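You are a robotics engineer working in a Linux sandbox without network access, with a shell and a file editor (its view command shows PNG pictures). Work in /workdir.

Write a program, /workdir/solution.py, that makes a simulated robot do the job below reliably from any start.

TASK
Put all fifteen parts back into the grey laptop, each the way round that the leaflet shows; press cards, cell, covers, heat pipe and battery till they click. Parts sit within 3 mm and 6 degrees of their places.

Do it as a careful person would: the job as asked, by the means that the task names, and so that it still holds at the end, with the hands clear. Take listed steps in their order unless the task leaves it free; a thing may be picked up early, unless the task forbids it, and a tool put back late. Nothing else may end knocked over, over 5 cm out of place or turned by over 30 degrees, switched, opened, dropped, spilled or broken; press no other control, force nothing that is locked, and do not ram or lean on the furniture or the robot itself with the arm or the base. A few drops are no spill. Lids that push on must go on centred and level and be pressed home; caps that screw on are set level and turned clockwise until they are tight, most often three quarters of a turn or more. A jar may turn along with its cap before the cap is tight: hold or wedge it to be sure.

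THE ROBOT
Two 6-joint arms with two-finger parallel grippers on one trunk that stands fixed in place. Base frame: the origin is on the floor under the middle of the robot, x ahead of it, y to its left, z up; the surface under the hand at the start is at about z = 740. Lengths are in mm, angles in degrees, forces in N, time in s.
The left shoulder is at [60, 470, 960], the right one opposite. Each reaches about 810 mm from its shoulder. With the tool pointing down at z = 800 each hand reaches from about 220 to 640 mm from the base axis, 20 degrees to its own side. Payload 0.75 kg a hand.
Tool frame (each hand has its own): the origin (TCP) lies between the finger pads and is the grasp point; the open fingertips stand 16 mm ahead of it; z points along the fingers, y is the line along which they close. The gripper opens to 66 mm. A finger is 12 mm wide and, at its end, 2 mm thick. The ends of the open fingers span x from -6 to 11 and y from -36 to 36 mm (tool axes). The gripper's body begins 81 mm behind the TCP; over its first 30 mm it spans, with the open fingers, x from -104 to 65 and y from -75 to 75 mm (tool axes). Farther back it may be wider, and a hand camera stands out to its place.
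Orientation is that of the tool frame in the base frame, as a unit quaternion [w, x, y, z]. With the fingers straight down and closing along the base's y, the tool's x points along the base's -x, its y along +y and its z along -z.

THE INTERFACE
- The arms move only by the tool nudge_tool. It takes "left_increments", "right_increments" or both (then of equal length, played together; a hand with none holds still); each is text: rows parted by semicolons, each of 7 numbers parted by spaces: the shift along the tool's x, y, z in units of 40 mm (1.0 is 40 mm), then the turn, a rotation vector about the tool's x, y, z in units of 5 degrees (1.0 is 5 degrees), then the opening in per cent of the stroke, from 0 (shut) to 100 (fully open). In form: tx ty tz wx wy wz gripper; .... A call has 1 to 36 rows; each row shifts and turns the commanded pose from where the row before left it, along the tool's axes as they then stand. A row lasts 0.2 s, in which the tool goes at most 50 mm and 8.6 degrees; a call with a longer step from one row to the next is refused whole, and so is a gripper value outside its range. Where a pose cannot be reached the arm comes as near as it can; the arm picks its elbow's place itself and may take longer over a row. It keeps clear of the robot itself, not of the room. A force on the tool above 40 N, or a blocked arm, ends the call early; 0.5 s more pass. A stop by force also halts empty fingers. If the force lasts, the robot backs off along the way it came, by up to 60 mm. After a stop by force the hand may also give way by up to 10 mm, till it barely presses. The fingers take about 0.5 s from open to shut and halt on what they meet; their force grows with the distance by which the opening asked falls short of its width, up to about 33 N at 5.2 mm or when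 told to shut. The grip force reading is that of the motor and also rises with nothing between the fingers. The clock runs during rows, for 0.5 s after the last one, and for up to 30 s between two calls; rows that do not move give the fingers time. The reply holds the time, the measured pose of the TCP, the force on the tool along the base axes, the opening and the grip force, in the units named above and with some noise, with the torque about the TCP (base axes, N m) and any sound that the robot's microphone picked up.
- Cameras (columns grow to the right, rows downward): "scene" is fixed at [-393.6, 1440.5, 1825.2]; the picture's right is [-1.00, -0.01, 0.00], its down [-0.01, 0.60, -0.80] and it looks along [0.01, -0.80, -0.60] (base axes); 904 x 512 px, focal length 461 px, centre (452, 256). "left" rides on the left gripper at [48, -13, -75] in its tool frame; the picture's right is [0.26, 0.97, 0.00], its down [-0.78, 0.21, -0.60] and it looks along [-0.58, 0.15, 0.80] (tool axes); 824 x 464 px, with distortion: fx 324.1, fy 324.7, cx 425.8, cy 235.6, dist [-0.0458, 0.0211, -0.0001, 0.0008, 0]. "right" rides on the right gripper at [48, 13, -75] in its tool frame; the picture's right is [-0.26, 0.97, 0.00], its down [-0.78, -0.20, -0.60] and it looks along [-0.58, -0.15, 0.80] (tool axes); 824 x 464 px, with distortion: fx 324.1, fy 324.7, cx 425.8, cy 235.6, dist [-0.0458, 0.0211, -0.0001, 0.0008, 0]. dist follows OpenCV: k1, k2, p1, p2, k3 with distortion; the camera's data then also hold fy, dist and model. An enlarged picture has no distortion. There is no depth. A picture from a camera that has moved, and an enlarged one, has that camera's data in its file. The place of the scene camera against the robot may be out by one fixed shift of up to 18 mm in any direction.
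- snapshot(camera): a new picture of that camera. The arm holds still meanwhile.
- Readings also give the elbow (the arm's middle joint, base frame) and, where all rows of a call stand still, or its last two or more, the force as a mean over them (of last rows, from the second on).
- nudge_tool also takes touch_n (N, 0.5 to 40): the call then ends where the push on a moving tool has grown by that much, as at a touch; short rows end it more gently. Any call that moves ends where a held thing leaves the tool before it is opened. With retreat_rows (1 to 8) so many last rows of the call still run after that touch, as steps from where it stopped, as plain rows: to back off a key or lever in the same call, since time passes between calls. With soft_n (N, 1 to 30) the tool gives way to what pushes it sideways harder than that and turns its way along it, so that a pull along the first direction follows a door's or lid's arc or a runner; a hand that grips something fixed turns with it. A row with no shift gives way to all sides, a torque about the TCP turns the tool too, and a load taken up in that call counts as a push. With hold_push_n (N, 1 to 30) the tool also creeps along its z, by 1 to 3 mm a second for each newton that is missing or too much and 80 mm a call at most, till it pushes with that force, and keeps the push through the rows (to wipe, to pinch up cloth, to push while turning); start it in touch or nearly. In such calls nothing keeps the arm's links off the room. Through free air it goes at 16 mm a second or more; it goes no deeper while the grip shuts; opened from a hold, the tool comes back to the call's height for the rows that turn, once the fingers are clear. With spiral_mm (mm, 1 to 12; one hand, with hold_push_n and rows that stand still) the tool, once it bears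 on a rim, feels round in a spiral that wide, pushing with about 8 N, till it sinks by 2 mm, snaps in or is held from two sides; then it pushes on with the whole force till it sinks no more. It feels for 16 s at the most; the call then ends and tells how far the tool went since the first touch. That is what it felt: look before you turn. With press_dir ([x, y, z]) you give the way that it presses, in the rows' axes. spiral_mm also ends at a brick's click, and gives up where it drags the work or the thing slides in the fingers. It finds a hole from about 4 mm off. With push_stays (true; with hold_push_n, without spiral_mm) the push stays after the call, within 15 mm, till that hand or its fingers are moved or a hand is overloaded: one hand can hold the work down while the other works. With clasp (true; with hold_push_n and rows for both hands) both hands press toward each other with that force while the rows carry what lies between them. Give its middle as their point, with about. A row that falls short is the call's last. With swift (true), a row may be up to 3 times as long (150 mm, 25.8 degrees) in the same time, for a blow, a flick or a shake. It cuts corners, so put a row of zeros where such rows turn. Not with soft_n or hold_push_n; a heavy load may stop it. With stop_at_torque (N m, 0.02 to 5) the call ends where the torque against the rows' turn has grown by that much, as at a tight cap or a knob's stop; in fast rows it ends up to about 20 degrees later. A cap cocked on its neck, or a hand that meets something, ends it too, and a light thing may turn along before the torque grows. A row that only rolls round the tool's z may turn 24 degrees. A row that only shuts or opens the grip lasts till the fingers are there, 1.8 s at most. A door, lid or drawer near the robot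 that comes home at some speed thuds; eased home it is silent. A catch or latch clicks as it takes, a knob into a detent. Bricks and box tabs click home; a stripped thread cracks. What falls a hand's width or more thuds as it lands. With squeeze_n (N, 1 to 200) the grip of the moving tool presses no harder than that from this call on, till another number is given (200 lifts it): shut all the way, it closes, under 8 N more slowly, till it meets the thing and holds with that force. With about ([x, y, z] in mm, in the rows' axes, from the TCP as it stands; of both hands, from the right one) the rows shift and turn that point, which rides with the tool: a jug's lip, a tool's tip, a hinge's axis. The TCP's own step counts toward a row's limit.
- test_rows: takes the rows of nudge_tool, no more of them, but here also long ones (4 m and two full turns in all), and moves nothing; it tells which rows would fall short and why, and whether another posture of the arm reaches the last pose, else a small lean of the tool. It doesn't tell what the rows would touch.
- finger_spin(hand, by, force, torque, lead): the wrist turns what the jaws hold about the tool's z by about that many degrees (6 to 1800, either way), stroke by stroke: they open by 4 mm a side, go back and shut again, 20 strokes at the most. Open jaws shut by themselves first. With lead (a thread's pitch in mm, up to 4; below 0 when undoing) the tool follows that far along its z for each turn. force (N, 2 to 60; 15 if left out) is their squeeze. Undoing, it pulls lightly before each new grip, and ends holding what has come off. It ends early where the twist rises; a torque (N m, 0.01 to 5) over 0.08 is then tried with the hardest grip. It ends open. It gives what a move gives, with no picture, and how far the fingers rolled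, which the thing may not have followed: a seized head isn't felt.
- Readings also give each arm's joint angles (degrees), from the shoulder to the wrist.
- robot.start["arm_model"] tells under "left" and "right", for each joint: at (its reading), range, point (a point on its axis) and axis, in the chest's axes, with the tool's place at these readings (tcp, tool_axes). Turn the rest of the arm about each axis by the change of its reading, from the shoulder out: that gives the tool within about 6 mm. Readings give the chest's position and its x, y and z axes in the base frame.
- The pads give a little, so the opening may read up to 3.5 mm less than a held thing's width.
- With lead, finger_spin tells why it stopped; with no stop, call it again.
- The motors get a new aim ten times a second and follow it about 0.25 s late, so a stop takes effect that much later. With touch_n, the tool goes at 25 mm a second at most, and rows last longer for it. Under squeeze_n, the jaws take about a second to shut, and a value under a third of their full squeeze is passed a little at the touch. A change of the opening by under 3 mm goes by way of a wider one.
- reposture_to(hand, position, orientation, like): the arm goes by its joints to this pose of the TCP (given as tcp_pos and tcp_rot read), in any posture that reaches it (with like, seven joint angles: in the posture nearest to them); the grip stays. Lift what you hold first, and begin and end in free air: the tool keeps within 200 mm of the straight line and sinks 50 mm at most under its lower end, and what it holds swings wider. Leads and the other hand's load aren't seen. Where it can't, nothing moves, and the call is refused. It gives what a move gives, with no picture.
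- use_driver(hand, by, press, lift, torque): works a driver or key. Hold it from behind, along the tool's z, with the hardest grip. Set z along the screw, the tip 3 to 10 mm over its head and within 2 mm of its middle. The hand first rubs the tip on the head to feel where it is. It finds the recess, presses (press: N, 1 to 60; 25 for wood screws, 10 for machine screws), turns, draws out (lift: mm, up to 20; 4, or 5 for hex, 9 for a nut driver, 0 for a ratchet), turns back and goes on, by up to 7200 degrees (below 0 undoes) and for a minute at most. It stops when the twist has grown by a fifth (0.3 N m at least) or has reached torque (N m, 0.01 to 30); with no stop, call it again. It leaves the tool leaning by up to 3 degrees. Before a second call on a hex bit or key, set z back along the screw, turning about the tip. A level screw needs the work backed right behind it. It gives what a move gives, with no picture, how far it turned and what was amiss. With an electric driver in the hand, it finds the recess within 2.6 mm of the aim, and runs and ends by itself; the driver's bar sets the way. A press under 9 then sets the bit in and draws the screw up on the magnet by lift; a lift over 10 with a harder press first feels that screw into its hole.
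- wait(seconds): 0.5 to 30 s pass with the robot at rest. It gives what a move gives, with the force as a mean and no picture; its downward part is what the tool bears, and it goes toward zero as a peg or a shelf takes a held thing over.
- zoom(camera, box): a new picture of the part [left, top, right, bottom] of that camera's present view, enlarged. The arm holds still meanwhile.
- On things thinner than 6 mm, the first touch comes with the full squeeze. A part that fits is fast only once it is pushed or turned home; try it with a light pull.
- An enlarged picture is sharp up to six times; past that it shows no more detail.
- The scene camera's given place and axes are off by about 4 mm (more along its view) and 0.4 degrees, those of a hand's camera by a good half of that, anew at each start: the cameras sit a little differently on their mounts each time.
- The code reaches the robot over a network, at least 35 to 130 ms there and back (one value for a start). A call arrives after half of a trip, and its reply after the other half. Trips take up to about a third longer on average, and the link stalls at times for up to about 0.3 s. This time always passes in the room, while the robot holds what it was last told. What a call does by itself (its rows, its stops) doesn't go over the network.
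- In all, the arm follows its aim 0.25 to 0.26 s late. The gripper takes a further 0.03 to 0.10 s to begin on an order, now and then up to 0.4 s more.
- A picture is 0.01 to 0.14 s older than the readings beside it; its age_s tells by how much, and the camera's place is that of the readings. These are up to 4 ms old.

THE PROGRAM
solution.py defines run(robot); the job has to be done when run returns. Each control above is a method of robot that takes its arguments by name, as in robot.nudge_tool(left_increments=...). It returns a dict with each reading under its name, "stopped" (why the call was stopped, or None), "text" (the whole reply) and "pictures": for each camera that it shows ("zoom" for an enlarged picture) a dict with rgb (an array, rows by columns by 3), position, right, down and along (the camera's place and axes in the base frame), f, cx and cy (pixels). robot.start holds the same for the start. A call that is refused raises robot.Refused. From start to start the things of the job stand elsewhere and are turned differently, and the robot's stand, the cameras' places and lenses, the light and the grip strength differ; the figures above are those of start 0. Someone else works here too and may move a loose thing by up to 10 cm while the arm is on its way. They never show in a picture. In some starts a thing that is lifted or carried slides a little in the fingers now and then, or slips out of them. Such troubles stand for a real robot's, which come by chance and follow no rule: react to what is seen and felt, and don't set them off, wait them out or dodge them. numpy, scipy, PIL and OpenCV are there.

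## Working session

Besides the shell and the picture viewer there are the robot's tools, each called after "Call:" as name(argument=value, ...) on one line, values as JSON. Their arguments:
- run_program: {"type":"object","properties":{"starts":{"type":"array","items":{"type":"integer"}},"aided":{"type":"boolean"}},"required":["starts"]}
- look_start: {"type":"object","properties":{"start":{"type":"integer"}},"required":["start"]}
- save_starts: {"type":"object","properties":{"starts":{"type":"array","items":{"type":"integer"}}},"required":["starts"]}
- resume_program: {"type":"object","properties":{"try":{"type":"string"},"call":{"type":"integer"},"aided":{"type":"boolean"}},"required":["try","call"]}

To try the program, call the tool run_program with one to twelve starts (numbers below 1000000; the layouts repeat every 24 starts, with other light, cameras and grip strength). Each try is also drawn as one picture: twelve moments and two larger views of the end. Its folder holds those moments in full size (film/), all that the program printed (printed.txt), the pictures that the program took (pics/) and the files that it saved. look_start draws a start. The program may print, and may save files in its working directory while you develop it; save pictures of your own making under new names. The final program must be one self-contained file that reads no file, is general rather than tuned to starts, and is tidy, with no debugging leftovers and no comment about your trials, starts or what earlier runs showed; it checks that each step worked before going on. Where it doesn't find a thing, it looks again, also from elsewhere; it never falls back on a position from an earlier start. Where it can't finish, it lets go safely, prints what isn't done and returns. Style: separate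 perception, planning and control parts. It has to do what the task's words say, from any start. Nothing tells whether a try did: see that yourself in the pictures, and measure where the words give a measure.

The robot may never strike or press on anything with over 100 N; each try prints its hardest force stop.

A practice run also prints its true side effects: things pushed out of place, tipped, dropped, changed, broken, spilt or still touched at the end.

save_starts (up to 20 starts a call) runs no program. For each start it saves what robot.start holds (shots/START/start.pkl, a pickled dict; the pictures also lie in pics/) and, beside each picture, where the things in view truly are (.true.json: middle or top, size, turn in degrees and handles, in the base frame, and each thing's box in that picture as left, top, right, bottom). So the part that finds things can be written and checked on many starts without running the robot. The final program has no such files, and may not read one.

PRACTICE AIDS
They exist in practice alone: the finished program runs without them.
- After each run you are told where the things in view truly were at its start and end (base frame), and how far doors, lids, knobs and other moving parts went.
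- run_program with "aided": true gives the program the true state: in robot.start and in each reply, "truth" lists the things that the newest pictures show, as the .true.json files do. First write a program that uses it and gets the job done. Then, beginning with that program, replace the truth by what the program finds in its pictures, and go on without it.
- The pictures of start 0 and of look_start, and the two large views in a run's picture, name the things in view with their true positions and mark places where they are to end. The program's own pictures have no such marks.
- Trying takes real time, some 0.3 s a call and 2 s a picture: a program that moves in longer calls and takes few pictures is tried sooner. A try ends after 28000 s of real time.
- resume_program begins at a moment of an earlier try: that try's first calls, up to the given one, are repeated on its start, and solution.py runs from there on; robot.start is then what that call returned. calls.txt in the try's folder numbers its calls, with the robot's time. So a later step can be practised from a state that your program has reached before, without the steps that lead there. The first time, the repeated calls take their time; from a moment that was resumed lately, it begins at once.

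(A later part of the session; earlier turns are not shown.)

View /workdir/runs/018_start55/film.png

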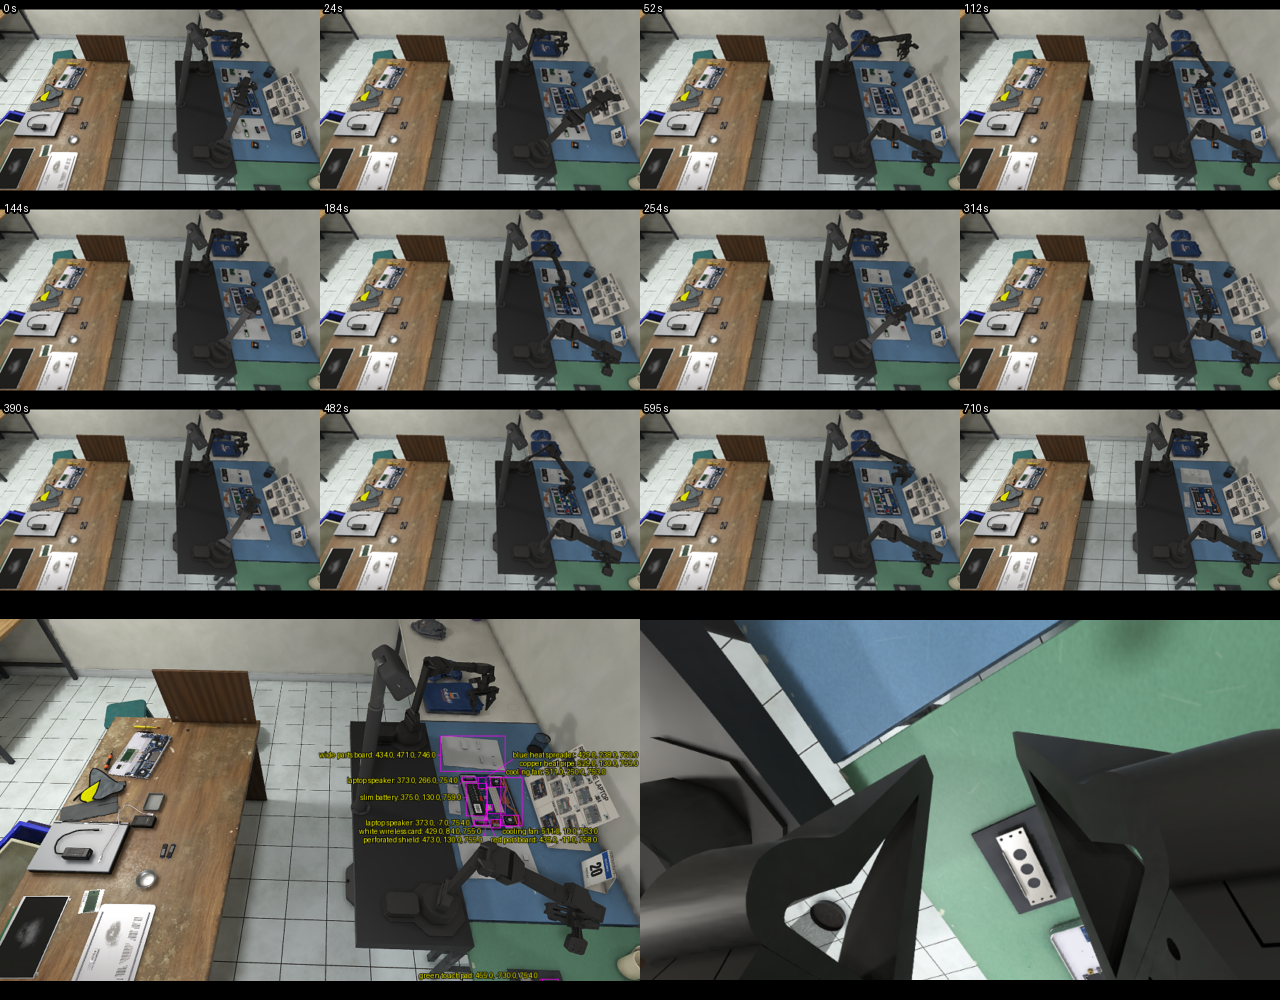

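```bash
cd /workdir && cat src/70_job.py
```

```text
# ---------------------------------------------------------------- the job

TIP = FINGERTIP.mean(0)
ATTEMPTS, LANDINGS = 9, 5
HOVER, SINK = 4.5, 1.5     # how far above its guides a part is lined up, and how far below its seat it is sent
PRESSES = (6, 12, 17)      # N
SPOTS = [(u, v) for u in range(-490, 491, 140) for v in (-150, 20, 190)]    # of a close search, from the laptop


def weighing(height, tilt, yaw):
    """Weights for Arm.creep: what an error in height (per mm) and in tilt and yaw (per degree) counts for."""
    return np.diag([1, 1, height, tilt, tilt, yaw])


def corners_of(model):
    return np.vstack([prism.corners() for prism in model.prisms])


def beneath(bay):
    """The bays whose parts this one's covers."""
    return [lower for lower in BAYS[:BAYS.index(bay)] if overlap(Part(lower.model, lower.seat), Part(bay.model, bay.seat))]


class Job:
    def __init__(self, robot):
        self.link = Link(robot)
        self.arms = {side: Arm(self.link, side) for side in ('right', 'left')}
        self.scene, self.busy = None, self.arms['left']

    # ---- getting about

    def travel(self, arm, end, load=()):
        """Take an arm to a posture, clear of what is known; load: points on what it holds, in the tool's frame."""
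        if self.scene is None:
            return arm.go(end)
        fingers = np.vstack(finger_pieces(arm.opening, [FINGERTIP]))
        arm.follow(route(arm.side, arm.joints, end, Relief(self.scene), np.vstack([fingers, *load]), 30.0 if load else 42.0))

    def travel_to(self, arm, tool, load=()):
        self.travel(arm, nearest_posture(arm.side, tool, inverse(arm.side, tool), TIP), load)

    def back_off(self, arm):
        """Lift the hand off whatever it is at."""
        for _ in range(3):
            try:
                if apply(arm.tool, TIP)[2] < PEDESTAL + 35:
                    arm.reach(shift(z=30) @ arm.tool, TIP, 8, free=not arm.halted)
                return arm.regain()
            except Trouble as trouble:
                print(f'backing off: {trouble}')

    def park(self, arm):
        outward = -SENSE[arm.side]
        self.travel(arm, viewpoint(arm.side, arm.mount, [400, outward * 520, LAPTOP_LEVEL], 330, -outward * 75))

    def use(self, side):
        """The arm of that side, once the other one is out of its way."""
        if self.busy is not self.arms[side]:
            self.park(self.busy)
        self.busy = self.arms[side]
        return self.busy

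    # ---- looking round

    def overlook(self, side, target, distance, heading, load=()):
        """A wide picture of a place, or None if that arm cannot get there."""
        for swerve in (0, 25, -25, 60, -60):
            q = viewpoint(side, self.arms[side].mount, target, distance, heading + swerve)
            if q is not None and (self.scene is None or Relief(self.scene).crowding(forward(side, q), STROKE) == 0):
                try:
                    self.travel(self.use(side), q, load)
                    return self.busy.look(WIDE_FRAME)
                except Trouble as trouble:
                    print(f'looking round: {trouble}')
                    self.back_off(self.busy)
        return None

    def survey(self):
        """Find the laptop, calibrate both arms on it, and find the leaflet and the parts."""
        for y in (40, -90, 170):
            view = self.overlook('right', [500, y, LAPTOP_LEVEL], 450, 165)
            if view and (first := find_laptop(view, shift(520, y, LAPTOP_LEVEL) @ turn(z=-90))).support > 0.6:
                break
        else:
            raise Trouble('the laptop is not in sight')
        scene, marks, sweeps = Scene(first.pose), [view], []
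        for side in self.arms:
            outward = -SENSE[side]
            for u, v, distance, swing in ((0, -110, 380, 180), (50, -30, 260, 90), (50, -30, 260, -90), (0, -30, 300, -40)):
                target = apply(scene.level, [-outward * u, v, 0])
                marks.append(self.overlook(side, target, distance, bearing(side, target) + outward * swing))
            for u, v, heading in ((220, 170, 180), (250, 0, 80), (420, 0, 80)):
                sweeps.append(self.overlook(side, apply(scene.level, [-outward * u, v, 0]), 450, -outward * heading))
        marks, sweeps, self.scene = [view for view in marks if view], [view for view in sweeps if view], scene
        self.calibrate(marks, sweeps)
        scene.first_place, scene.leaflet = scene.level, find_leaflet(marks + sweeps, scene.laptop)
        scene.discover(marks, [HEAT_PIPE])
        scene.discover(sweeps, scene.wanted())
        self.seek(scene.wanted(), self.busy.tool[:3, 3])

    def calibrate(self, marks, others):
        for arm in self.arms.values():
            calibrate_mount(arm, [view for view in marks + others if view.arm is arm])
        sightings = []
        for view in marks:
            view.locate()
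            seen = find_laptop(view, self.scene.level, extent=(70, 70), swing=9)
            if seen.support > 0.6:
                sightings.append((view, inv(view.camera) @ seen.pose))
        self.scene.laptop, _ = calibrate_joints(list(self.arms.values()), sightings, self.scene.level)
        for view in marks + others:
            view.locate()

    def seek(self, models, near):
        """Look from closer at one place after another, the nearest first, till no part of these kinds is missing."""
        scene = self.scene
        spots = [np.r_[near[:2], BOARD]] + [apply(scene.level, [u, v, -5]) for u, v in SPOTS]
        for spot in sorted(spots, key=lambda spot: norm(spot[:2] - near[:2])):
            for side in sorted(self.arms, key=lambda side: norm(spot - SHOULDER[side]) - 150 * (self.arms[side] is self.busy)):
                if not set(models) & set(scene.wanted()):
                    return
                if view := self.overlook(side, spot, 320, SENSE[side] * 85):
                    scene.discover([view], scene.wanted())
                    break

    def refind_laptop(self, arm, held=()):
        """Look for the laptop from above; held: what is in the hand, as (model, pose). Tells whether it was found."""
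        scene, load = self.scene, [apply(tool_part, corners_of(model)) for model, tool_part in held]
        for u in (0, -90, 90):
            target = apply(scene.level, [u, -20, 0])
            if view := self.overlook(arm.side, target, 380, bearing(arm.side, target) - SENSE[arm.side] * 90, load):
                covers = scene.covers() + [(model, view.tool @ tool_part) for model, tool_part in held]
                seen = find_laptop(view, scene.level, scene.laptop_prisms(), (130, 130), 30, covers)
                if seen.support > TRUSTED:
                    scene.laptop = seen.pose
                    return True
        return False

    def measure(self, arm, model, guess, doubt):
        """The pose of a part that lies below the hand."""
        return trusted(model, sight(arm.look(), model, guess, doubt))

    def check_hold(self, arm, model, held):
        """Measure the part in the hand and the laptop below it in one picture; returns how the part is held."""
        view = arm.look()
        found = trusted(model, sight_held(view, model, held))
        self.scene.track_laptop(view, [(model, found)])
        return inv(view.tool) @ found

    def inspect(self, arm, part):
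        """Measure a part that lies in the laptop; returns its pose in the laptop's frame."""
        scene, view = self.scene, arm.look()
        found = trusted(part.model, sight(view, part.model, scene.laptop @ inv(scene.level) @ part.pose, 2.5))
        scene.track_laptop(view, [(part.model, found)])
        part.pose = scene.settled(found)
        return inv(scene.laptop) @ found

    # ---- handling a part

    def approach(self, errand, side, part_tool, opening):
        """Bring the open hand over the part and see how it lies; None if it has moved so as to call for a new plan."""
        scene, arm, part = self.scene, self.use(side), errand.part
        arm.opening = opening
        self.travel_to(arm, shift(z=40) @ errand.start @ part_tool)
        view = arm.look()
        lying = identify(view, part.model, part.pose)
        if lying is None:
            raise Trouble(f'the {part.model.name} is no longer where it was')
        if scene.in_laptop(lying[:3, 3]):
            with contextlib.suppress(Trouble):
                scene.track_laptop(view, [(part.model, lying)])
        aside, _, turned, _ = deviation(part.model, part.pose, lying)
        part.pose = scene.settled(lying)
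        return lying if aside < 14 and turned < 10 else None

    def grip(self, arm, model, lying, pick):
        """Come down round the part, take it and lift it; returns its pose in the tool's frame."""
        hold, part_tool = pick.grasp.hold, pick.part_tool
        above = shift(z=model.size[2] - hold.height + 5)
        arm.reach(above @ lying @ part_tool, TIP)
        lying = self.measure(arm, model, lying, 2.5)
        arm.creep(above @ lying @ part_tool, TIP, weighing(0.25, 0.4, 0.3), 1.5)
        arm.reach(shift(z=0.7) @ lying @ part_tool, TIP, 5)
        lying = self.measure(arm, model, lying, 1.5)
        arm.creep(lying @ part_tool, TIP, weighing(2, 0.4, 0.3), 2.0, 3)
        miss = inv(arm.tool) @ lying @ part_tool
        held = shift(miss[0, 3], 0, miss[2, 3]) @ turn(y=rotvec(miss)[1]) @ inv(pick.grasp.part_tool())
        arm.set_opening(0, 4)
        if not arm.grips(hold):
            raise Trouble(f'the fingers missed the {model.name}')
        arm.reach(shift(z=22) @ arm.tool, TIP, 8)
        view = arm.look()
        seen = sight_held(view, model, held)
        return inv(view.tool) @ seen.pose if backing(model, seen) > TRUSTED else held

    def land(self, errand, arm, put, held):
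        """Set the held part down; it is centred a little above the guides, or above where the fingertips would touch."""
        scene, model, lever = self.scene, errand.model, math.radians(min(errand.model.radius, 80))
        entry = max(post.high for post in errand.bay.guides) - errand.bay.seat[2, 3] - 0.8 if put.final else 2

        def standoff():
            return errand.standoff(put.standing @ inv(held), arm.gap + 1)

        def hovering():
            tool = scene.laptop @ shift(z=max(entry, standoff())) @ put.standing @ inv(held)
            return raised(arm.side, nearest_posture(arm.side, tool, arm.joints, held[:3, 3]), HOVER)

        def error():
            return inv(scene.laptop @ put.standing) @ arm.tool @ held

        arm.go(hovering(), 12)
        held = self.check_hold(arm, model, held)
        for attempt in range(LANDINGS):
            if attempt:
                arm.rise(entry + HOVER + SINK)
            weights = weighing(1, max(0.35 * lever, 0.11), lever)
            down = weights @ jacobian(arm.side, arm.joints, held[:3, 3])[:, 1]
            weights = (np.eye(6) - 0.8 * np.outer(down, down) / (down @ down)) @ weights
            arm.creep(forward(arm.side, hovering()), held[:3, 3], weights, 0.6, 8)
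            arm.rise(max(standoff() - 2.5, 0) - error()[2, 3] - SINK, free=False)
            if self.link.latched:
                return
            held = self.check_hold(arm, model, held)
            if np.abs(error()[:2, 3]).max() + lever * deviation(model, np.eye(4), error())[2] < 1.6 + 0.3 * attempt:
                return

    def let_go(self, arm, width):
        arm.set_opening(width + 5)
        arm.reach(shift(z=25) @ arm.tool, TIP, 8)

    def carry(self, errand, arm, held, width):
        """Bring the held part over its bay or a stopover; returns which, and how the part is held by then."""
        model = errand.model
        for _ in range(3):
            puts = (errand.best_put(arm.side, shift(z=fall) @ inv(held), width) for fall in (0, 4))
            put = next((put for put in puts if put.cost < math.inf), None)
            if put is None:
                raise Trouble(f'the {model.name} cannot be set down as it is held')
            self.travel_to(arm, shift(z=28) @ self.scene.laptop @ put.standing @ inv(held), [apply(held, corners_of(model))])
            before, held = held, self.check_hold(arm, model, held)
            if norm(pose_error(before, held, np.zeros(3))) < 4:
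                break
        return put, held

    def deliver(self, errand, arm, held, width):
        """Set the held part down in its bay or at a stopover and let go of it; returns which."""
        model, bay = errand.model, errand.bay
        for left in (2, 1, 0):
            try:
                put, held = self.carry(errand, arm, held, width)
                self.link.latched = False
                self.land(errand, arm, put, held)
                self.let_go(arm, width)
                return put
            except Trouble as trouble:
                if not arm.holds(width):
                    raise
                print(f'{model.name}: {trouble}')
                self.back_off(arm)
                if left and self.refind_laptop(arm, [(model, held)]):
                    errand = Errand(self.scene, errand.part, bay)
        self.travel_to(arm, shift(z=25) @ errand.start @ inv(held), [apply(held, corners_of(model))])
        arm.reach(errand.start @ inv(held), TIP, 5, free=False)
        self.let_go(arm, width)
        raise Trouble(f'the {model.name} had to be put back')

    def touch_down(self, arm, tool):
        """Set the shut fingertips on something, with the tool at this pose."""
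        arm.opening = 0
        self.travel_to(arm, shift(z=25) @ tool)
        over = raised(arm.side, nearest_posture(arm.side, tool, arm.joints, TIP), 6)
        arm.go(over, 10)
        arm.creep(forward(arm.side, over), TIP, weighing(0.5, 0.1, 0.1), 1.5)
        arm.rise(tool[2, 3] - arm.tool[2, 3] - 2, free=False)

    def press(self, errand, lying):
        """Press on a part in its bay, harder and harder till it clicks."""
        touch = best_touch(errand, self.busy)
        if touch.cost == math.inf:
            return
        arm = self.use(touch.side)
        try:
            self.touch_down(arm, self.scene.laptop @ lying @ touch.part_tool)
            for force in PRESSES:
                if not self.link.latched:
                    arm.lean(force, TIP)
            arm.lean(0, TIP, 0)
        except Trouble as trouble:
            print(f'pressing the {errand.model.name}: {trouble}')
        self.back_off(arm)
        arm.set_opening(STROKE)

    def drag(self, errand, touch):
        """Draw a part that is hard to grip where it lies a little way with the fingertips."""
        lying = self.approach(errand, touch.side, touch.part_tool, STROKE)
        if lying is not None:
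            arm, part = self.busy, errand.part
            move = errand.way_home() if errand.near_home(20) else touch.move
            self.touch_down(arm, lying @ touch.part_tool)
            arm.stroke(move[:3, 3], PRESSES[0], TIP)
            part.pose, part.inspected = move @ part.pose, False
            self.back_off(arm)

    def draw_laptop_nearer(self):
        """Pinch the laptop's rim and draw it a little toward the robot if its far bays are hard to reach."""
        scene, rim = self.scene, LAPTOP.holds[0]
        for deeper in (0, 1.5, 3):
            haul = best_haul(scene)
            if haul is None:
                return
            try:
                arm = self.use(haul.side)
                arm.opening = jaws_for(rim) + 3
                for height in (40, 18):
                    self.travel_to(arm, shift(z=height) @ scene.laptop @ haul.part_tool)
                    scene.track_laptop(arm.look(), [])
                tool = shift(z=-deeper) @ scene.laptop @ haul.part_tool
                arm.creep(shift(z=18) @ tool, TIP, weighing(0.25, 0.4, 0.3), 1.5)
                arm.reach(tool, TIP, 5)
                arm.creep(tool, TIP, weighing(1, 0.3, 0.3), 2.0, 2)
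                arm.set_opening(0, 4)
                if not arm.grips(rim):
                    raise Trouble('the fingers missed the rim')
                arm.haul(haul.move @ arm.tool, TIP)
            except Trouble as trouble:
                print(f'drawing the laptop nearer: {trouble}')
            self.free_hand(self.busy)
            self.refind_laptop(self.busy)

    # ---- one bay after another

    def seat(self, part, bay):
        """See how a part that was set down lies; in its bay it is pressed if need be and counted as seated."""
        scene, part.inspected = self.scene, True
        for presses_left in (2, 1, 0):
            lying = self.inspect(self.busy, part)
            aside, high, turned, tilt = deviation(part.model, bay.seat, lying)
            if self.link.latched or not (presses_left and bay.clicks and aside < 3 and turned < 6):
                break
            self.press(Errand(scene, part, bay), lying)
        if (self.link.latched if bay.clicks else high < 2.2 and tilt < 3) and aside < 2.4 and turned < 4.5:
            scene.loose.remove(part)
            scene.seated[bay] = shift(*lying[:2, 3], bay.seat[2, 3]) @ turn(z=yaw_of(lying))

    def fetch(self, part, bay, tried, attempt):
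        """Move a part one stage toward its bay, and seat it if it gets there."""
        scene, errand = self.scene, Errand(self.scene, part, bay)
        if not part.inspected and errand.near_home(5) and (touch := best_touch(errand, self.busy)).cost < math.inf:
            if self.approach(errand, touch.side, touch.part_tool, STROKE) is not None:
                self.seat(part, bay)
            return
        pick = errand.best_pick(tried)
        if errand.badly_placed(pick, 14 + 3 * attempt) and (touch := best_drag(errand, self.busy)):
            return self.drag(errand, touch)
        if pick.side is None:
            raise Trouble(f'the {part.model.name} or its bay is out of reach')
        lying = self.approach(errand, pick.side, pick.part_tool, errand.widest_jaws(pick))
        if lying is None or Errand(scene, part, bay).crowding(pick) > errand.crowding(pick) + 5:
            return
        tried.append(pick)
        held = self.grip(self.busy, part.model, lying, pick)
        scene.loose.remove(part)
        put = self.deliver(errand, self.busy, held, pick.grasp.hold.width)
        part.pose = scene.level @ put.lying
        scene.loose.append(part)
        self.seat(part, bay)

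    def refit(self, bay):
        """Try to fill a bay."""
        scene, tried, near = self.scene, [], self.scene.laptop[:3, 3]
        self.link.latched, scene.doubted = False, []
        for attempt in range(ATTEMPTS):
            if bay in scene.seated:
                return
            self.seek([bay.model], near)
            parts = [part for part in scene.loose if part.model is bay.model]
            if not parts:
                return print(f'no {bay.model.name} is in sight')
            part = max(parts, key=lambda part: 1e3 * scene.in_laptop(part.pose[:3, 3])
                       + np.sign(bay.seat[0, 3]) * apply(inv(scene.laptop), part.pose[:3, 3])[0])
            try:
                self.fetch(part, bay, tried, attempt)
            except Trouble as trouble:
                print(f'{bay.model.name}: {trouble}')
                near = part.pose[:3, 3] if part in scene.loose else apply(self.busy.tool, TIP)
                scene.doubted += [other for other in scene.loose if other is part]
                scene.loose = [other for other in scene.loose if other is not part]
                self.free_hand(self.busy)

    def free_hand(self, arm):
        if arm.opening == 0:
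            with contextlib.suppress(Trouble):
                arm.set_opening(arm.gap + 8)
        self.back_off(arm)
        arm.opening = STROKE

    def refit_all(self):
        """Fill the bays in their order, none before those beneath it; what is left gets a second turn."""
        for bay in BAYS * 2:
            if all(lower in self.scene.seated for lower in beneath(bay)):
                self.refit(bay)


def run(robot):
    job = Job(robot)
    try:
        job.survey()
        job.draw_laptop_nearer()
        job.refit_all()
    except Trouble as trouble:
        print(f'giving up: {trouble}')
    try:
        job.free_hand(job.busy)
        job.park(job.busy)
    except Trouble as trouble:
        print(f'withdrawing: {trouble}')
    left = [bay.model.name for bay in BAYS if job.scene is None or bay not in job.scene.seated]
    print('not fitted: ' + ', '.join(left) if left else 'all fifteen parts are fitted')
```

```bash
cd /workdir && cat src/60_control.py src/50_plan.py
```

```text
# ---------------------------------------------------------------- control

PLAY = np.array([0.3, 2.7, 0.55, 0.42, 0.5, 0.6])          # how far a joint's aim must swing back before it reverses
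SCATTER = np.array([0.08, 0.1, 0.08, 0.15, 0.12, 0.2])     # by how much a joint misses a small step
STIFFNESS = np.array([43, 265, 227, 10.4, 37, 10.4])       # N m per radian
ALL_JOINTS, SHOULDER_ONLY = np.ones(6, bool), np.arange(6) == 1
WIDE_FRAME, FULL_FRAME = [190, 0, 660, 264], [0, 0, 824, 464]


class Link:
    """The way to the robot's controls. It listens for the catches: latched tells that one took and has not let go."""

    def __init__(self, robot):
        self.robot, self.latched = robot, False

    def call(self, control, **arguments):
        try:
            reply = getattr(self.robot, control)(**arguments)
        except self.robot.Refused as refusal:
            raise Trouble(f'refused: {refusal}') from refusal
        heard = str(reply.get('heard'))
        self.latched = (self.latched or 'snap' in heard) and 'pop' not in heard
        return reply


class Arm:
    """One arm with its gripper and camera. Poses and joint angles are true ones: readings plus offsets."""

    def __init__(self, link, side):
        self.link, self.side = link, side
        self.offsets = np.zeros(6)
        self.take_readings(link.robot.start)
        self.aim, self.opening = self.read.copy(), STROKE
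        self.sag = np.array([0.05, -0.9, 0.5, 0.0, 0.0, 0.0])    # aim less reading in the middle of the play
        self.way = np.zeros(6)                                   # the way each joint last moved
        self.halted = False
        self.mount = inv(forward(side, self.read)) @ camera_pose(link.robot.start['pictures'][side])

    def take_readings(self, reply):
        rotation = Rotation.from_quat(reply[self.side + '_tcp_rot'], scalar_first=True).as_matrix()
        self.read = inverse(self.side, pose(reply[self.side + '_tcp_pos'], rotation))
        self.gap = reply[self.side + '_finger_gap']

    def holds(self, width):
        return self.opening == 0 and self.gap > width / 2

    def grips(self, hold):
        """Whether the fingers have shut squarely on a hold; the pads give a little."""
        return hold.width - 3.3 < self.gap < hold.width + 1.5

    @property
    def joints(self):
        return self.read + self.offsets

    @property
    def tool(self):
        return forward(self.side, self.joints)

    def look(self, frame=FULL_FRAME):
        picture = self.link.call('zoom', camera=self.side, box=frame)['pictures']['zoom']
        return View(picture, self, self.read, self.gap)

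    def send(self, aims, rest=0):
        """Play aims for the joints as rows, and then some rows of rest."""
        steps = []
        for aim in aims:
            for q in spaced(self.side, self.aim, aim, 47.0):
                steps.append(inv(forward(self.side, self.aim)) @ forward(self.side, q))
                self.aim = q
        rows = [' '.join(f'{value:.5f}' for value in (*step[:3, 3] / 40, *rotvec(step) / 5, self.opening / STROKE * 100))
                for step in steps + [np.eye(4)] * rest]
        for first in range(0, len(rows), 36):
            reply = self.link.call('nudge_tool', **{self.side + '_increments': ';'.join(rows[first:first + 36])})
            self.take_readings(reply)
            hitches = [reply['stopped']] + [text for name, text in reply.items() if 'out of reach' in name]
            if any(hitches):
                self.aim, self.halted = self.read + self.sag, True
                raise Trouble('; '.join(filter(None, hitches)))

    def regain(self):
        """After a stop the robot's aim is not known: give it a new one outright. The hand must be in free air."""
        if self.halted:
            self.aim = np.clip(self.read + self.sag, LOWEST_JOINTS, HIGHEST_JOINTS)
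            tool = forward(self.side, self.aim)
            self.take_readings(self.link.call(
                'reposture_to', hand=self.side, position=tool[:3, 3].tolist(), like=np.insert(self.aim, 2, 0).tolist(),
                orientation=Rotation.from_matrix(tool[:3, :3]).as_quat(scalar_first=True).tolist()))
            self.halted = False

    def follow(self, path, rest=1, moving=ALL_JOINTS, free=True):
        """Go through joint angles, leading the moving joints by their friction; free: the hand touches nothing."""
        aims, last, way = [], self.joints, np.zeros(6)
        for q in path:
            way = np.where(moving & (np.abs(q - last) > 0.02), np.sign(q - last), way)
            aims.append(np.where(moving, q - self.offsets, self.read) + self.sag + way * PLAY / 2)
            last = q
        self.send(aims, rest)
        self.way = np.where(way != 0, way, self.way)
        if free:
            lag = self.aim - self.read
            self.sag = np.where(way != 0, lag - way * PLAY / 2, np.clip(self.sag, lag - PLAY / 2, lag + PLAY / 2))

    def go(self, q, step=45.0, free=True):
        self.follow(spaced(self.side, self.joints, q, step), free=free)

    def reach(self, tool, point, step=20.0, free=True):
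        self.go(nearest_posture(self.side, tool, self.joints, point), step, free)

    def creep(self, goal, point, weights, tolerance, tries=4):
        """Bring the tool to a near pose, each time by the joints that promise the least miss.

        weights turns a pose_error into the misses that count, in mm. Returns the miss that is left.
        """
        for left in range(tries, -1, -1):
            miss = weights @ pose_error(self.tool, goal, point)
            if norm(miss) < tolerance or not left:
                break
            effects, options = weights @ jacobian(self.side, self.joints, point), []
            for choice in itertools.product((False, True), repeat=6):
                used = effects * choice
                step = np.linalg.solve(used.T @ used + 0.02 * np.eye(6), used.T @ miss)
                scatter = (SCATTER + 0.1 * PLAY * (step * self.way < 0)) * np.linalg.norm(used, axis=0)
                if ((self.joints + step > LOWEST_JOINTS - 3) & (self.joints + step < HIGHEST_JOINTS + 2)).all():
                    options.append((math.hypot(norm(miss - used @ step), norm(scatter)), np.array(choice), step))
            _, choice, step = min(options, key=lambda option: option[0])
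            if not choice.any():
                break
            self.follow([self.joints + step], moving=choice)
        return norm(miss)

    def rise(self, height, free=True):
        """Go up, or down, by the shoulder alone."""
        self.follow(spaced(self.side, self.joints, raised(self.side, self.joints, height), 6.0), 1, SHOULDER_ONLY, free)

    def haul(self, goal, point):
        """Drag something heavy to a pose, adding to the aim whatever the load holds the hand back by."""
        unloaded = self.sag
        try:
            for _ in range(5):
                if norm(pose_error(self.tool, goal, point)[:2]) > 4:
                    self.reach(goal, point, 6)
        finally:
            self.sag = unloaded
        self.follow([self.joints], free=False)

    def give(self, q, force, point):
        """How far the joints must aim beyond a posture for a point of the tool to push straight down."""
        return np.degrees(-np.degrees(jacobian(self.side, q, point)[2]) * force / 1000 / STIFFNESS)

    def lean(self, force, point, rest=1):
        """Push straight down with a point of the tool that already touches something."""
        aim = self.read + self.sag + SHOULDER_ONLY * PLAY / 2 + self.give(self.joints, force, point)
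        self.send(np.linspace(self.aim, aim, 3)[1:], rest)

    def stroke(self, move, force, point):
        """Draw a point of the tool that already touches something sideways, pushing down all the while."""
        start, lead = self.tool, np.zeros(3)
        for _ in range(4):
            left = (move - pose_error(start, self.tool, point)[:3]) * [1, 1, 0]
            if norm(left) < 0.7 + norm(move) / 8:
                return
            path = [nearest_posture(self.side, shift(*lead + share * left) @ start, self.joints, point)
                    for share in np.linspace(0, 1, 2 + int(norm(left) / 5))]
            self.follow([q + self.give(q, force, point) for q in path], free=False)
            lead += left

    def set_opening(self, opening, rest=3):
        self.opening = float(np.clip(opening, 0, STROKE))
        self.send([], rest)

# ---------------------------------------------------------------- planning: postures and paths

PLATFORM_FRONT, PLATFORM_TOP, BASE_RADIUS = 174.0, 855.0, 100.0    # the robot's own body, with the room it keeps
# Points on the gripper's body, the block opposite its camera, the camera and the wrist, in the tool's frame.
GRIPPER = np.array([[x, y, z] for xs, ys, zs in (
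    ((-35, -2, 30), np.linspace(-75, 75, 11), (-81, -111)), ((-104, -85, -60), (-24, -8, 8, 24), (-81, -125)),
    ((50, 70), np.linspace(-38, 38, 6), (-72, -125)), ((-45, 45), (-45, 45), (-200,)))
    for x in xs for y in ys for z in zs], float)
FINGER_SKIN = np.array([[x, y, 15.2 - back] for back in (0, 2, 5, 10, 20, 35) for y in (0, 1.5 + 0.38 * back)
                        for x in np.linspace(-0.9 - 0.32 * back, 9.1 + 0.21 * back, 5)])
FINGERTIP = FINGER_BLADE[[2, 0]]    # the two corners of a tip, the second on the camera's side
CARRYING_ROOM = 16.0
FOLD = np.array([0, -0.5, 1, 0, -0.5, 0])    # the change of the joints that draws the hand in


def leeway(q):
    """How far each joint is from its nearer limit."""
    return np.minimum(q - LOWEST_JOINTS, HIGHEST_JOINTS - q)


def strain(side, tools):
    """What poses of the tool cost the arm; infinite where it cannot take them or those just above them."""
    room = np.minimum(leeway(inverse(side, tools)), leeway(inverse(side, shift(z=25) @ tools)))
    costs = ((1 - room / 12).clip(0) + 3 * (1 - room / 2).clip(0)).sum(-1)
    return np.where(room.min(-1) < 0, math.inf, costs)


def pose_error(tool, goal, point):
    """The shift of a point of the tool and the turn, in the base's axes, that take the tool to the goal."""
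    return np.r_[apply(goal, point) - apply(tool, point), rotvec(goal @ inv(tool))]


def jacobian(side, q, point):
    tool = forward(side, q)
    return np.array([pose_error(tool, forward(side, q + 0.01 * axis), point) for axis in np.eye(6)]).T / 0.01


def nearest_posture(side, tool, near, point):
    """The posture for a pose of the tool; at the arm's limits the tool leans so that the point still gets there."""
    q = inverse(side, tool)
    if leeway(q).min() >= 0 and abs(q[5] - near[5]) < 120:
        return q
    return least_squares(lambda q: pose_error(forward(side, q), tool, point) * [1, 1, 1, 0.2, 0.2, 0.6],
                         np.clip(near, LOWEST_JOINTS, HIGHEST_JOINTS), bounds=(LOWEST_JOINTS, HIGHEST_JOINTS)).x


def bearing(side, point):
    """The direction from an arm's shoulder to a point."""
    return math.degrees(math.atan2(point[1] - SHOULDER[side][1], point[0] - SHOULDER[side][0]))


def stretch(points):
    """How far points are from the nearer shoulder, seen from above."""
    return np.min([np.linalg.norm((points - shoulder)[..., :2], axis=-1) for shoulder in SHOULDER.values()], axis=0)


def viewpoint(side, mount, target, distance, heading):
    """A posture that shows target in the part of the picture above the fingers, from as steeply as it can."""
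    upright = facing(heading, 16.0) @ shift(*-apply(mount, distance * np.array([0, -0.33, 0.94])))
    outward = bearing(side, target)
    for lean in (0, -10, 10, -20, 20, -30, -40):
        tool = shift(*target) @ turn(z=outward) @ turn(y=lean) @ turn(z=-outward) @ upright
        q = inverse(side, tool)
        if leeway(q).min() >= 0 and stretch(apply(tool, GRIPPER)).min() > BASE_RADIUS + 10:
            return q
    return None


def spaced(side, start, end, step):
    """Joint angles from start (left out) to end, so close that the tool goes step mm at most between them."""
    for count in itertools.count(1):
        path = np.linspace(start, end, count + 1)
        tools = [forward(side, q) for q in path]
        moves = (inv(a) @ b for a, b in zip(tools, tools[1:]))
        if all(norm(move[:3, 3]) <= step and norm(rotvec(move)) <= step * 0.18 for move in moves):
            return list(path[1:])


def raised(side, q, height):
    """The posture with the hand so much higher, by the shoulder alone."""
    reach = norm(forward(side, q)[:2, 3] - SHOULDER[side][:2])
    return q - np.eye(6)[1] * np.degrees(height / reach)


class Relief:
    """The heights of everything that the hands could meet, on a millimetre grid."""
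    CORNER, CELLS = np.array([0, -850]), np.array([1100, 1700])

    def __init__(self, scene, without=None):
        self.heights = np.full(self.CELLS[::-1], TABLE - 10, np.float32)
        self.firm = np.zeros(self.CELLS[::-1], np.uint8)    # where a part could be laid on top
        posts = LAPTOP_RIM + [post for bay in BAYS for post in bay.guides]
        shapes = [(apply(scene.level, prism.corners()), 1) for prism in scene.laptop_prisms()]
        shapes += [(apply(scene.level, post.corners()), 0) for post in posts]
        shapes += [(apply(part.pose, prism.corners()), 0) for part in scene.loose if part is not without
                   for prism in part.model.prisms]
        shapes += [(corners, 0) for corners in scene.surroundings()]
        for corners, firm in sorted(shapes, key=lambda shape: shape[0][:, 2].max()):
            paint(self.heights, corners[:, :2] - self.CORNER, float(corners[:, 2].max()))
            paint(self.firm, corners[:, :2] - self.CORNER, firm)
        self.near = cv2.dilate(self.heights, np.ones((3, 3)))
        self.around = np.maximum(cv2.dilate(self.heights, np.ones((17, 17))), PEDESTAL)
        self.around[:, :int(PLATFORM_FRONT - self.CORNER[0])] = PLATFORM_TOP
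        for x, y, z in SHOULDER.values():
            paint(self.around, disc(x, y, BASE_RADIUS, 0, 0, GREY).outline - self.CORNER, z + 100)

    def under(self, grid, points):
        cells = np.clip(np.round(points[..., :2]).astype(int) - self.CORNER, 0, self.CELLS - 1)
        return grid[cells[..., 1], cells[..., 0]]

    def room(self, heights, points):
        return (points[..., 2] - self.under(heights, points)).min(-1)

    def finger_room(self, tools, opening):
        return self.room(self.near, apply_each(tools, np.vstack(finger_pieces(opening, [FINGER_SKIN]))))

    def crowding(self, tools, opening, width=None):
        """What it costs to bring the hand to poses, and to shut it there to a width; infinite where it hits something."""
        fingers, body = self.finger_room(tools, opening), self.room(self.around, apply_each(tools, GRIPPER))
        costs = (0.8 - fingers).clip(0) + 6 * (-1 - fingers).clip(0) + (9 - body).clip(0) / 3
        if width:
            shutting = np.minimum(self.finger_room(tools, width + 1), self.finger_room(tools, (width + opening) / 2))
            costs += 8 * (np.minimum(fingers, 0.5) - shutting - 0.5).clip(0)
        return np.where((fingers < -2.5) | (body < 3), math.inf, costs)

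    def reach_costs(self, side, tools, opening, width=None):
        """Strain and crowding together, for many poses of the tool."""
        costs = strain(side, tools)
        costs[costs < math.inf] += self.crowding(tools[costs < math.inf], opening, width)
        return costs


def route(side, start, end, relief, load, step):
    """A low path between two postures that keeps the hand and its load (points in the tool's frame) clear."""
    points, plain = np.vstack([GRIPPER, load]), np.array([start] + spaced(side, start, end, step))
    arch = np.sin(np.linspace(0, np.pi, len(plain))).clip(0) ** 0.6
    options = []
    for fold in (0, 12, 25, 45, -15):
        path = np.clip(plain + fold * arch[:, None] * FOLD, LOWEST_JOINTS, HIGHEST_JOINTS)
        lifts = np.zeros(len(path))
        for k, q in enumerate(path):
            while lifts[k] < 400 and relief.room(
                    relief.around, apply(forward(side, raised(side, q, lifts[k])), points)) < CARRYING_ROOM:
                lifts[k] += 4 + lifts[k] / 10
        lifts = np.max([np.r_[lifts[1:], 0], lifts, np.r_[0, lifts[:-1]]], axis=0)
        lifts = np.minimum(np.maximum.accumulate(lifts), np.maximum.accumulate(lifts[::-1])[::-1])
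        options.append((lifts.max() + abs(fold), [raised(side, q, lift) for q, lift in zip(path, lifts)]))
        if lifts.max() < 25:
            break
    return min(options, key=lambda option: option[0])[1] + [end]
```

```bash
cd /workdir && cat src/55_grasp.py src/20_kin.py
```

```text
# ---------------------------------------------------------------- planning: grasps

PITCHES = (-33, -27, -21, -14, -7, 0, 7, 14, 21, 27, 32, 35, 37.5)
JAW_MARGIN = 4.5
TIPPINGS = (0, 5, 10, 15, 20, 25, 30, 35)
STOPOVER_COST = 6.0    # of setting a part down in the laptop, to take it with the other hand or another grasp
DRAG = 40.0            # how far a part that cannot be gripped is drawn over the table
EASY_REACH = 690.0     # the stretch up to which the bays are easy to fill


@dataclass(eq=False)
class Grasp:
    hold: Hold
    spot: np.ndarray    # between the fingertips, in the part's frame, with x along the sides that are held
    lean: np.ndarray    # the tool's pose in that spot's frame
    cost: float

    @functools.cache
    def part_tool(self, spin=0):
        """The tool's pose in the part's frame, with the jaws askew by spin."""
        return self.spot @ turn(z=spin) @ self.lean


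@dataclass
class Pick:
    cost: float
    side: str = None
    grasp: Grasp = None
    spin: float = 0

    @property
    def part_tool(self):
        return self.grasp.part_tool(self.spin)


@dataclass
class Put:
    cost: float
    lying: np.ndarray = None      # the part's pose in the laptop's frame
    standing: np.ndarray = None   # and its pose as it is let go, which may be tipped on an edge
    final: bool = False


def deviation(model, wanted, found):
    """How far a part is from a pose: sideways and upward (mm), and turned and tilted (degrees)."""
    error = inv(wanted) @ found
    return norm(error[:2, 3]), error[2, 3], abs(wrap(yaw_of(error), model.period)) if model.period else 0.0, tilt_of(error)


def cheapest(options):
    return min(options, key=lambda option: option.cost)


def touching(heading, pitch, roll=0.0):
    """The tool with the lowest part of its fingertips on the origin."""
    lean = facing(heading, pitch) @ turn(x=roll)
    corners = apply(lean, FINGERTIP)
    share = np.clip(0.5 - pitch / 70, 0, 1)
    x, y, _ = (1 - share) * corners[0] + share * corners[1]
    return shift(-x, -y, -corners[:, 2].min()) @ lean


@functools.cache
def grasps_of(model):
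    """The ways to hold a part; a thick one can also be held near its top."""
    return [Grasp(hold, shift(*hold.middle, hold.height + higher) @ turn(z=hold.heading) @ shift(x=offset),
                  touching(flip, pitch), hold.cost + ((pitch - 16) / 22) ** 2 + 3 * abs(offset) / model.radius + 2 * higher)
            for hold in model.holds for flip in (0, 180) for pitch in PITCHES
            for offset in np.unique(np.linspace(-hold.span, hold.span, 5))
            for higher in ((0, 2) if hold.height > 0 else (0,))]


def spins_for(model, hold):
    """The angles by which the jaws may stand askew; they turn the part straight as they shut."""
    if model.period == 0:
        return range(0, 360, 30)
    if model is HEAT_PIPE or hold.width > 55:
        return (0,)
    return (0, -12, 12, -24, 24) if hold.width < 45 else (0, -12, 12)


def jaws_for(hold, skew=0.0):
    """The opening with which to come down round a part."""
    return min(hold.width / math.cos(math.radians(skew)) + 2 * JAW_MARGIN + abs(skew) / 3, STROKE)


def tipped(model, lying, angle):
    """A part's pose in the laptop when it stands on its near edge, tipped toward the robot."""
    way = math.copysign(1, lying[1, 1])
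    edge = shift(y=-way * model.prisms[0].outline[:, 1].max())
    return lying @ edge @ turn(x=way * angle) @ inv(edge)


@functools.cache
def footprint(model):
    xs, ys = (np.linspace(-size / 2, size / 2, size // 2) for size in model.size[:2])
    return np.array(list(itertools.product(xs, ys, [0])))


class Errand:
    """The planner for bringing one part to its bay, directly or by way of a stopover."""

    def __init__(self, scene, part, bay):
        self.laptop, self.part, self.model, self.bay = scene.level, part, part.model, bay
        self.relief = Relief(scene, without=part)
        self.cradled = part.pose[2, 3] > PEDESTAL - 3 and not scene.in_laptop(part.pose[:3, 3])
        foot = apply(part.pose, footprint(self.model))
        sunk = np.median(self.relief.under(self.relief.heights, foot) - foot[:, 2])
        self.start = shift(z=max(sunk, 0)) @ part.pose
        seats = [bay.seat @ turn(z=spin) for spin in np.arange(0, 360, self.model.period or 90)]
        self.finals = [Put(angle / 2, seat, tipped(self.model, seat, angle), True) for angle in TIPPINGS for seat in seats]

    def choose(self, puts, side, part_tool, width):
        """The best of some puts for a hand that holds the part so."""
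        if not puts:
            return Put(math.inf)
        tools = self.laptop @ np.array([put.standing for put in puts]) @ part_tool
        costs = self.relief.reach_costs(side, tools, width + 3) + [put.cost for put in puts]
        return replace(puts[costs.argmin()], cost=costs.min())

    def resting(self, place):
        """The put that lets the part lie over a place in the laptop, the dearer the less steadily; or None."""
        relief, foot = self.relief, footprint(self.model)
        points = apply(self.laptop @ place, foot)
        heights = relief.under(relief.heights, points)
        bearing_points = heights > heights.max() - 0.5
        if not relief.under(relief.firm, points[bearing_points]).all():
            return None
        border = relief.under(relief.near, apply(self.laptop @ place, foot * (1 + 4 / np.array(self.model.size))))
        margin = cv2.pointPolygonTest(cv2.convexHull(foot[bearing_points, :2].astype(np.float32)), (0, 0), True)
        if border.max() > heights.max() + 0.5 or margin < 7:
            return None
        lying = shift(z=heights.max() - LAPTOP_LEVEL) @ place
        return Put(STOPOVER_COST + max(0, min(*self.model.size[:2], 36) / 2 - margin), lying, lying)

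    def finishes(self):
        """The picks from which the part could go straight into its bay, cheapest first."""
        picks = [Pick(grasp.cost + self.choose(self.finals, side, grasp.part_tool(), grasp.hold.width).cost, side, grasp)
                 for side in SHOULDER for grasp in grasps_of(self.model)]
        return sorted((pick for pick in picks if pick.cost < math.inf), key=lambda pick: pick.cost)

    def stopovers(self):
        """Where the part could be set down, with the cost of going on from there."""
        spins = [turn(z=yaw) for yaw in range(0, 180, 15)]
        puts = [self.resting(shift(x, y) @ spin) for x in range(-140, 141, 10) for y in range(-85, 86, 15) for spin in spins]
        puts = [Put(put.cost, put.lying @ spin, put.lying @ spin) for spin in (np.eye(4), turn(z=180)) for put in puts if put]
        if not puts or not self.finishes:
            return []
        lyings = self.laptop @ np.array([put.lying for put in puts])
        onward = np.min([pick.cost + self.relief.reach_costs(
            pick.side, lyings @ pick.part_tool, jaws_for(pick.grasp.hold), pick.grasp.hold.width)
            for pick in self.finishes[:50]], axis=0)
        return [replace(put, cost=put.cost + cost) for cost, put in zip(onward, puts) if cost < math.inf]

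    def best_put(self, side, part_tool, width, limit=math.inf):
        """Where a hand should bring the part that it holds so; what costs more than limit is of no interest."""
        best = self.choose(self.finals, side, part_tool, width)
        limit = min(limit, best.cost)
        if limit <= STOPOVER_COST:
            return best
        return cheapest([best, self.choose([put for put in self.stopovers if put.cost < limit], side, part_tool, width)])

    def skew(self, spin):
        return spin if self.model.period else 0.0

    def picks(self, side, hold, spin):
        """The picks by one hand at a hold, with what each costs at the part's present place."""
        grasps, skew = [grasp for grasp in grasps_of(self.model) if grasp.hold is hold], self.skew(spin)
        tools = self.start @ np.array([grasp.part_tool(spin) for grasp in grasps])
        costs = self.relief.reach_costs(side, tools, jaws_for(hold, skew), hold.width)
        costs += abs(skew) * max(self.model.radius, 40) / 200
        return [Pick(grasp.cost + cost, side, grasp, spin) for grasp, cost in zip(grasps, costs) if cost < math.inf]

    def best_pick(self, tried):
        """The hand and grasp with which to take the part: askew if need be, and unlike the picks already tried."""
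        picks = [pick for side in SHOULDER for hold in self.model.holds for spin in spins_for(self.model, hold)
                 for pick in self.picks(side, hold, spin)]
        for pick, old in itertools.product(picks, tried):
            if pick.side == old.side and pick.grasp.hold is old.grasp.hold:
                pick.cost += 1.5 * math.exp(-norm(pick.part_tool[:3, 3] - old.part_tool[:3, 3]) / 8)
        best, weighed = Pick(math.inf), set()
        for pick in sorted(picks, key=lambda pick: pick.cost):
            if pick.cost < best.cost and (pick.side, pick.grasp) not in weighed:
                weighed.add((pick.side, pick.grasp))
                pick.cost += self.best_put(pick.side, pick.grasp.part_tool(), pick.grasp.hold.width, best.cost - pick.cost).cost
                best = cheapest([best, pick])
        return best

    def badly_placed(self, pick, bearable):
        """Whether the part could be drawn away from a place that adds more than is bearable to the best pick's cost."""
        return pick.cost > bearable and not self.cradled and self.finishes and pick.cost > self.finishes[0].cost + bearable

    def crowding(self, pick, wider=0.0):
        opening = min(jaws_for(pick.grasp.hold, self.skew(pick.spin)) + wider, STROKE)
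        return self.relief.crowding(self.start @ pick.part_tool, opening, pick.grasp.hold.width)

    def standoff(self, laptop_tool, width):
        """How far above a pose in the laptop's frame the fingertips would meet something."""
        return -self.relief.finger_room(self.laptop @ laptop_tool, width)

    def way_home(self):
        """The shift over the table that would bring the part to its bay, or None if it lies turned against it."""
        seat = self.laptop @ self.bay.seat
        return shift(*(seat - self.part.pose)[:2, 3]) if deviation(self.model, seat, self.part.pose)[2] < 8 else None

    def near_home(self, within):
        return self.way_home() is not None and norm(self.way_home()[:3, 3]) < within

    def widest_jaws(self, pick):
        """The opening with which to come down round the part: wider than needed where there is room."""
        wider = 0
        while wider < 6 and abs(self.crowding(pick, wider + 4) - self.crowding(pick)) < 0.1:
            wider += 2
        return min(jaws_for(pick.grasp.hold, self.skew(pick.spin)) + wider, STROKE)


# ---------------------------------------------------------------- planning: pressing and dragging

@dataclass
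class Touch:
    cost: float
    side: str
    part_tool: np.ndarray
    move: np.ndarray    # the shift over the table that the hand is to make in touch


@functools.cache
def leans():
    """The poses of the tool with its shut fingertips on the origin, and what each costs."""
    angles = list(itertools.product(range(0, 360, 15), (-45, -39) + PITCHES, (0, -15, 15, -28, 28, -40, 40)))
    return (np.array([touching(*angle) for angle in angles]),
            np.array([((pitch - 12) / 15) ** 2 + (roll / 15) ** 2 for _, pitch, roll in angles]))


def top_spots(model):
    """Points on a part's top that a fingertip may bear on, its middle first."""
    a, b = np.minimum(0.3 * np.array(model.size[:2]), 16)
    spots = [(x, y, max(prism.high for prism in model.prisms
                        if cv2.pointPolygonTest(prism.outline.astype(np.float32), (x, y), True) > -4))
             for x, y in ((0, 0), (-a, 0), (a, 0), (0, -b), (0, b))]
    return [spot for spot in spots if spot[2] > spots[0][2] - 1.5]


def best_touch(errand, arm, move=np.eye(4)):
    """How to bear on a part with shut fingertips, if possible with the arm that is there."""
    poses, lean_costs = leans()
    options = []
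    for side, (k, spot) in itertools.product(SHOULDER, enumerate(top_spots(errand.model))):
        tools = shift(*apply(errand.start, spot)) @ poses
        turns = np.degrees(np.arccos(np.clip((tools[:, :3, :3] * arm.tool[:3, :3]).sum((1, 2)) / 2 - 0.5, -1, 1)))
        costs = lean_costs + 3 * (k > 0) + (turns / 60 if side == arm.side else 4) + np.maximum(*(
            errand.relief.reach_costs(side, shift(z=1) @ poses, 0) for poses in (tools, move @ tools)))
        options.append(Touch(costs.min(), side, inv(errand.start) @ tools[costs.argmin()], move))
    return cheapest(options)


def best_drag(errand, arm):
    """How to draw a part by a fingertip into its bay, or toward the middle of the arms' reach where the way is clear."""
    relief, foot = errand.relief, apply(errand.start, footprint(errand.model))
    moves = [shift(*apply(turn(z=angle), [DRAG, 0, 0])) for angle in range(0, 360, 20)]
    if errand.near_home(20):
        moves = [errand.way_home()]

    def awkwardness(move):
        middle = apply(move, errand.start[:3, 3])
        swept = np.vstack([foot + share * move[:3, 3] for share in (0.3, 0.6, 1)])
        blocked = max(0, -relief.room(relief.heights, swept) - 1)
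        return abs(stretch(middle) - 450) + 3 * max(0, 320 - middle[0]) + 10 * blocked

    touches = (best_touch(errand, arm, move) for move in sorted(moves, key=awkwardness)[:3])
    return next((touch for touch in touches if touch.cost < math.inf), None)


def best_haul(scene):
    """How to draw the laptop nearer by its rim, within a few centimetres of its first place; None if there is no need."""
    seats = apply(scene.level, [bay.seat[:3, 3] for bay in BAYS])
    others = np.vstack([np.empty((0, 3))] + [apply(part.pose, footprint(part.model)) for part in scene.loose])
    clear, back = np.array(LAPTOP.size[:2]) / 2 + 3, shift(*(scene.first_place - scene.level)[:2, 3])
    moves = [shift(x, y) @ back for x in (0, -15, -25) for y in range(-28, 29, 7)]
    moves = [move for move in moves if (np.abs(apply(inv(move @ scene.level), others)[:, :2]) > clear).any(1).all()]
    move = min(moves, key=lambda move: stretch(apply(move, seats)).max(), default=np.eye(4))
    if stretch(seats).max() < max(EASY_REACH, stretch(apply(move, seats)).max() + 8):
        return None
    relief, grasps, options = Relief(scene), grasps_of(LAPTOP), []
    tools = scene.level @ np.array([grasp.part_tool() for grasp in grasps])
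    off_line = np.abs(np.cross(tools[:, :3, 3] - scene.level[:3, 3], move[:3, 3])[:, 2]) / max(norm(move[:3, 3]), 1)
    for side in SHOULDER:
        costs = relief.reach_costs(side, shift(z=2) @ tools, jaws_for(LAPTOP.holds[0])) + strain(side, move @ tools)
        costs += off_line / 25 + [grasp.cost for grasp in grasps]
        options.append(Touch(costs.min(), side, grasps[costs.argmin()].part_tool(), move))
    return cheapest(options) if cheapest(options).cost < math.inf else None

# ---------------------------------------------------------------- kinematics

UPPER_ARM, UPPER_ARM_BEND, FOREARM, HAND = 305.94, 11.31, 300.0, 199.8
SHOULDER = {'left': np.array([60.0, 470.0, 960.0]), 'right': np.array([60.0, -470.0, 960.0])}
SENSE = {'left': -1.0, 'right': 1.0}
LOWEST_JOINTS = np.array([-120.0, -80.0, 24.0, -140.0, 14.0, -174.0])
HIGHEST_JOINTS = np.array([120.0, 67.0, 170.0, 140.0, 120.0, 174.0])


def about_y(angle):
    c, s = math.cos(math.radians(angle)), math.sin(math.radians(angle))
    return np.array([[c, 0, s], [0, 1, 0], [-s, 0, c]])


def about_z(angle):
    c, s = math.cos(math.radians(angle)), math.sin(math.radians(angle))
    return np.array([[c, -s, 0], [s, c, 0], [0, 0, 1]])


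def forward(side, q):
    """The tool's pose at the joint angles q."""
    sense = SENSE[side]
    waist = about_z(sense * q[0])
    upper, fore = waist @ about_y(q[1] + UPPER_ARM_BEND), waist @ about_y(q[1] + q[2])
    tool = fore @ about_z(sense * q[3]) @ about_y(q[4]) @ about_z(sense * q[5])
    return pose(SHOULDER[side] + UPPER_ARM * upper[:, 2] + FOREARM * fore[:, 2] + HAND * tool[:, 2], tool)


def inverse(side, tool):
    """The joint angles (elbow up, wrist bent down) for one or many poses of the tool; stretched out beyond reach."""
    sense = SENSE[side]
    x, y, z = (tool[..., :3, 3] - HAND * tool[..., :3, 2] - SHOULDER[side]).T
    bend = np.arccos(np.clip((x * x + y * y + z * z - UPPER_ARM ** 2 - FOREARM ** 2) / (2 * UPPER_ARM * FOREARM), -1, 1))
    waist = np.arctan2(y, x)
    upper = np.arctan2(np.hypot(x, y), z) - np.arctan2(FOREARM * np.sin(bend), UPPER_ARM + FOREARM * np.cos(bend))
    along_x, along_y, up = tool.T[:3, :3].swapaxes(0, 1)
    out, aside = np.cos(waist) * along_x + np.sin(waist) * along_y, np.cos(waist) * along_y - np.sin(waist) * along_x
    below = np.cos(upper + bend) * out - np.sin(upper + bend) * up
    ahead = np.sin(upper + bend) * out + np.cos(upper + bend) * up
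    angles = np.degrees([sense * waist, upper, bend, sense * np.arctan2(aside[2], below[2]),
                         np.arccos(ahead[2].clip(-1, 1)), sense * np.arctan2(ahead[1], -ahead[0])])
    return angles.T + [0, -UPPER_ARM_BEND, UPPER_ARM_BEND, 0, 0, 0]


def facing(heading, pitch):
    """A downward tool with its camera toward heading, leaning so that the camera rises with pitch."""
    return pose(rotation=about_z(heading) @ np.diag([1.0, -1.0, -1.0]) @ about_y(pitch))
```

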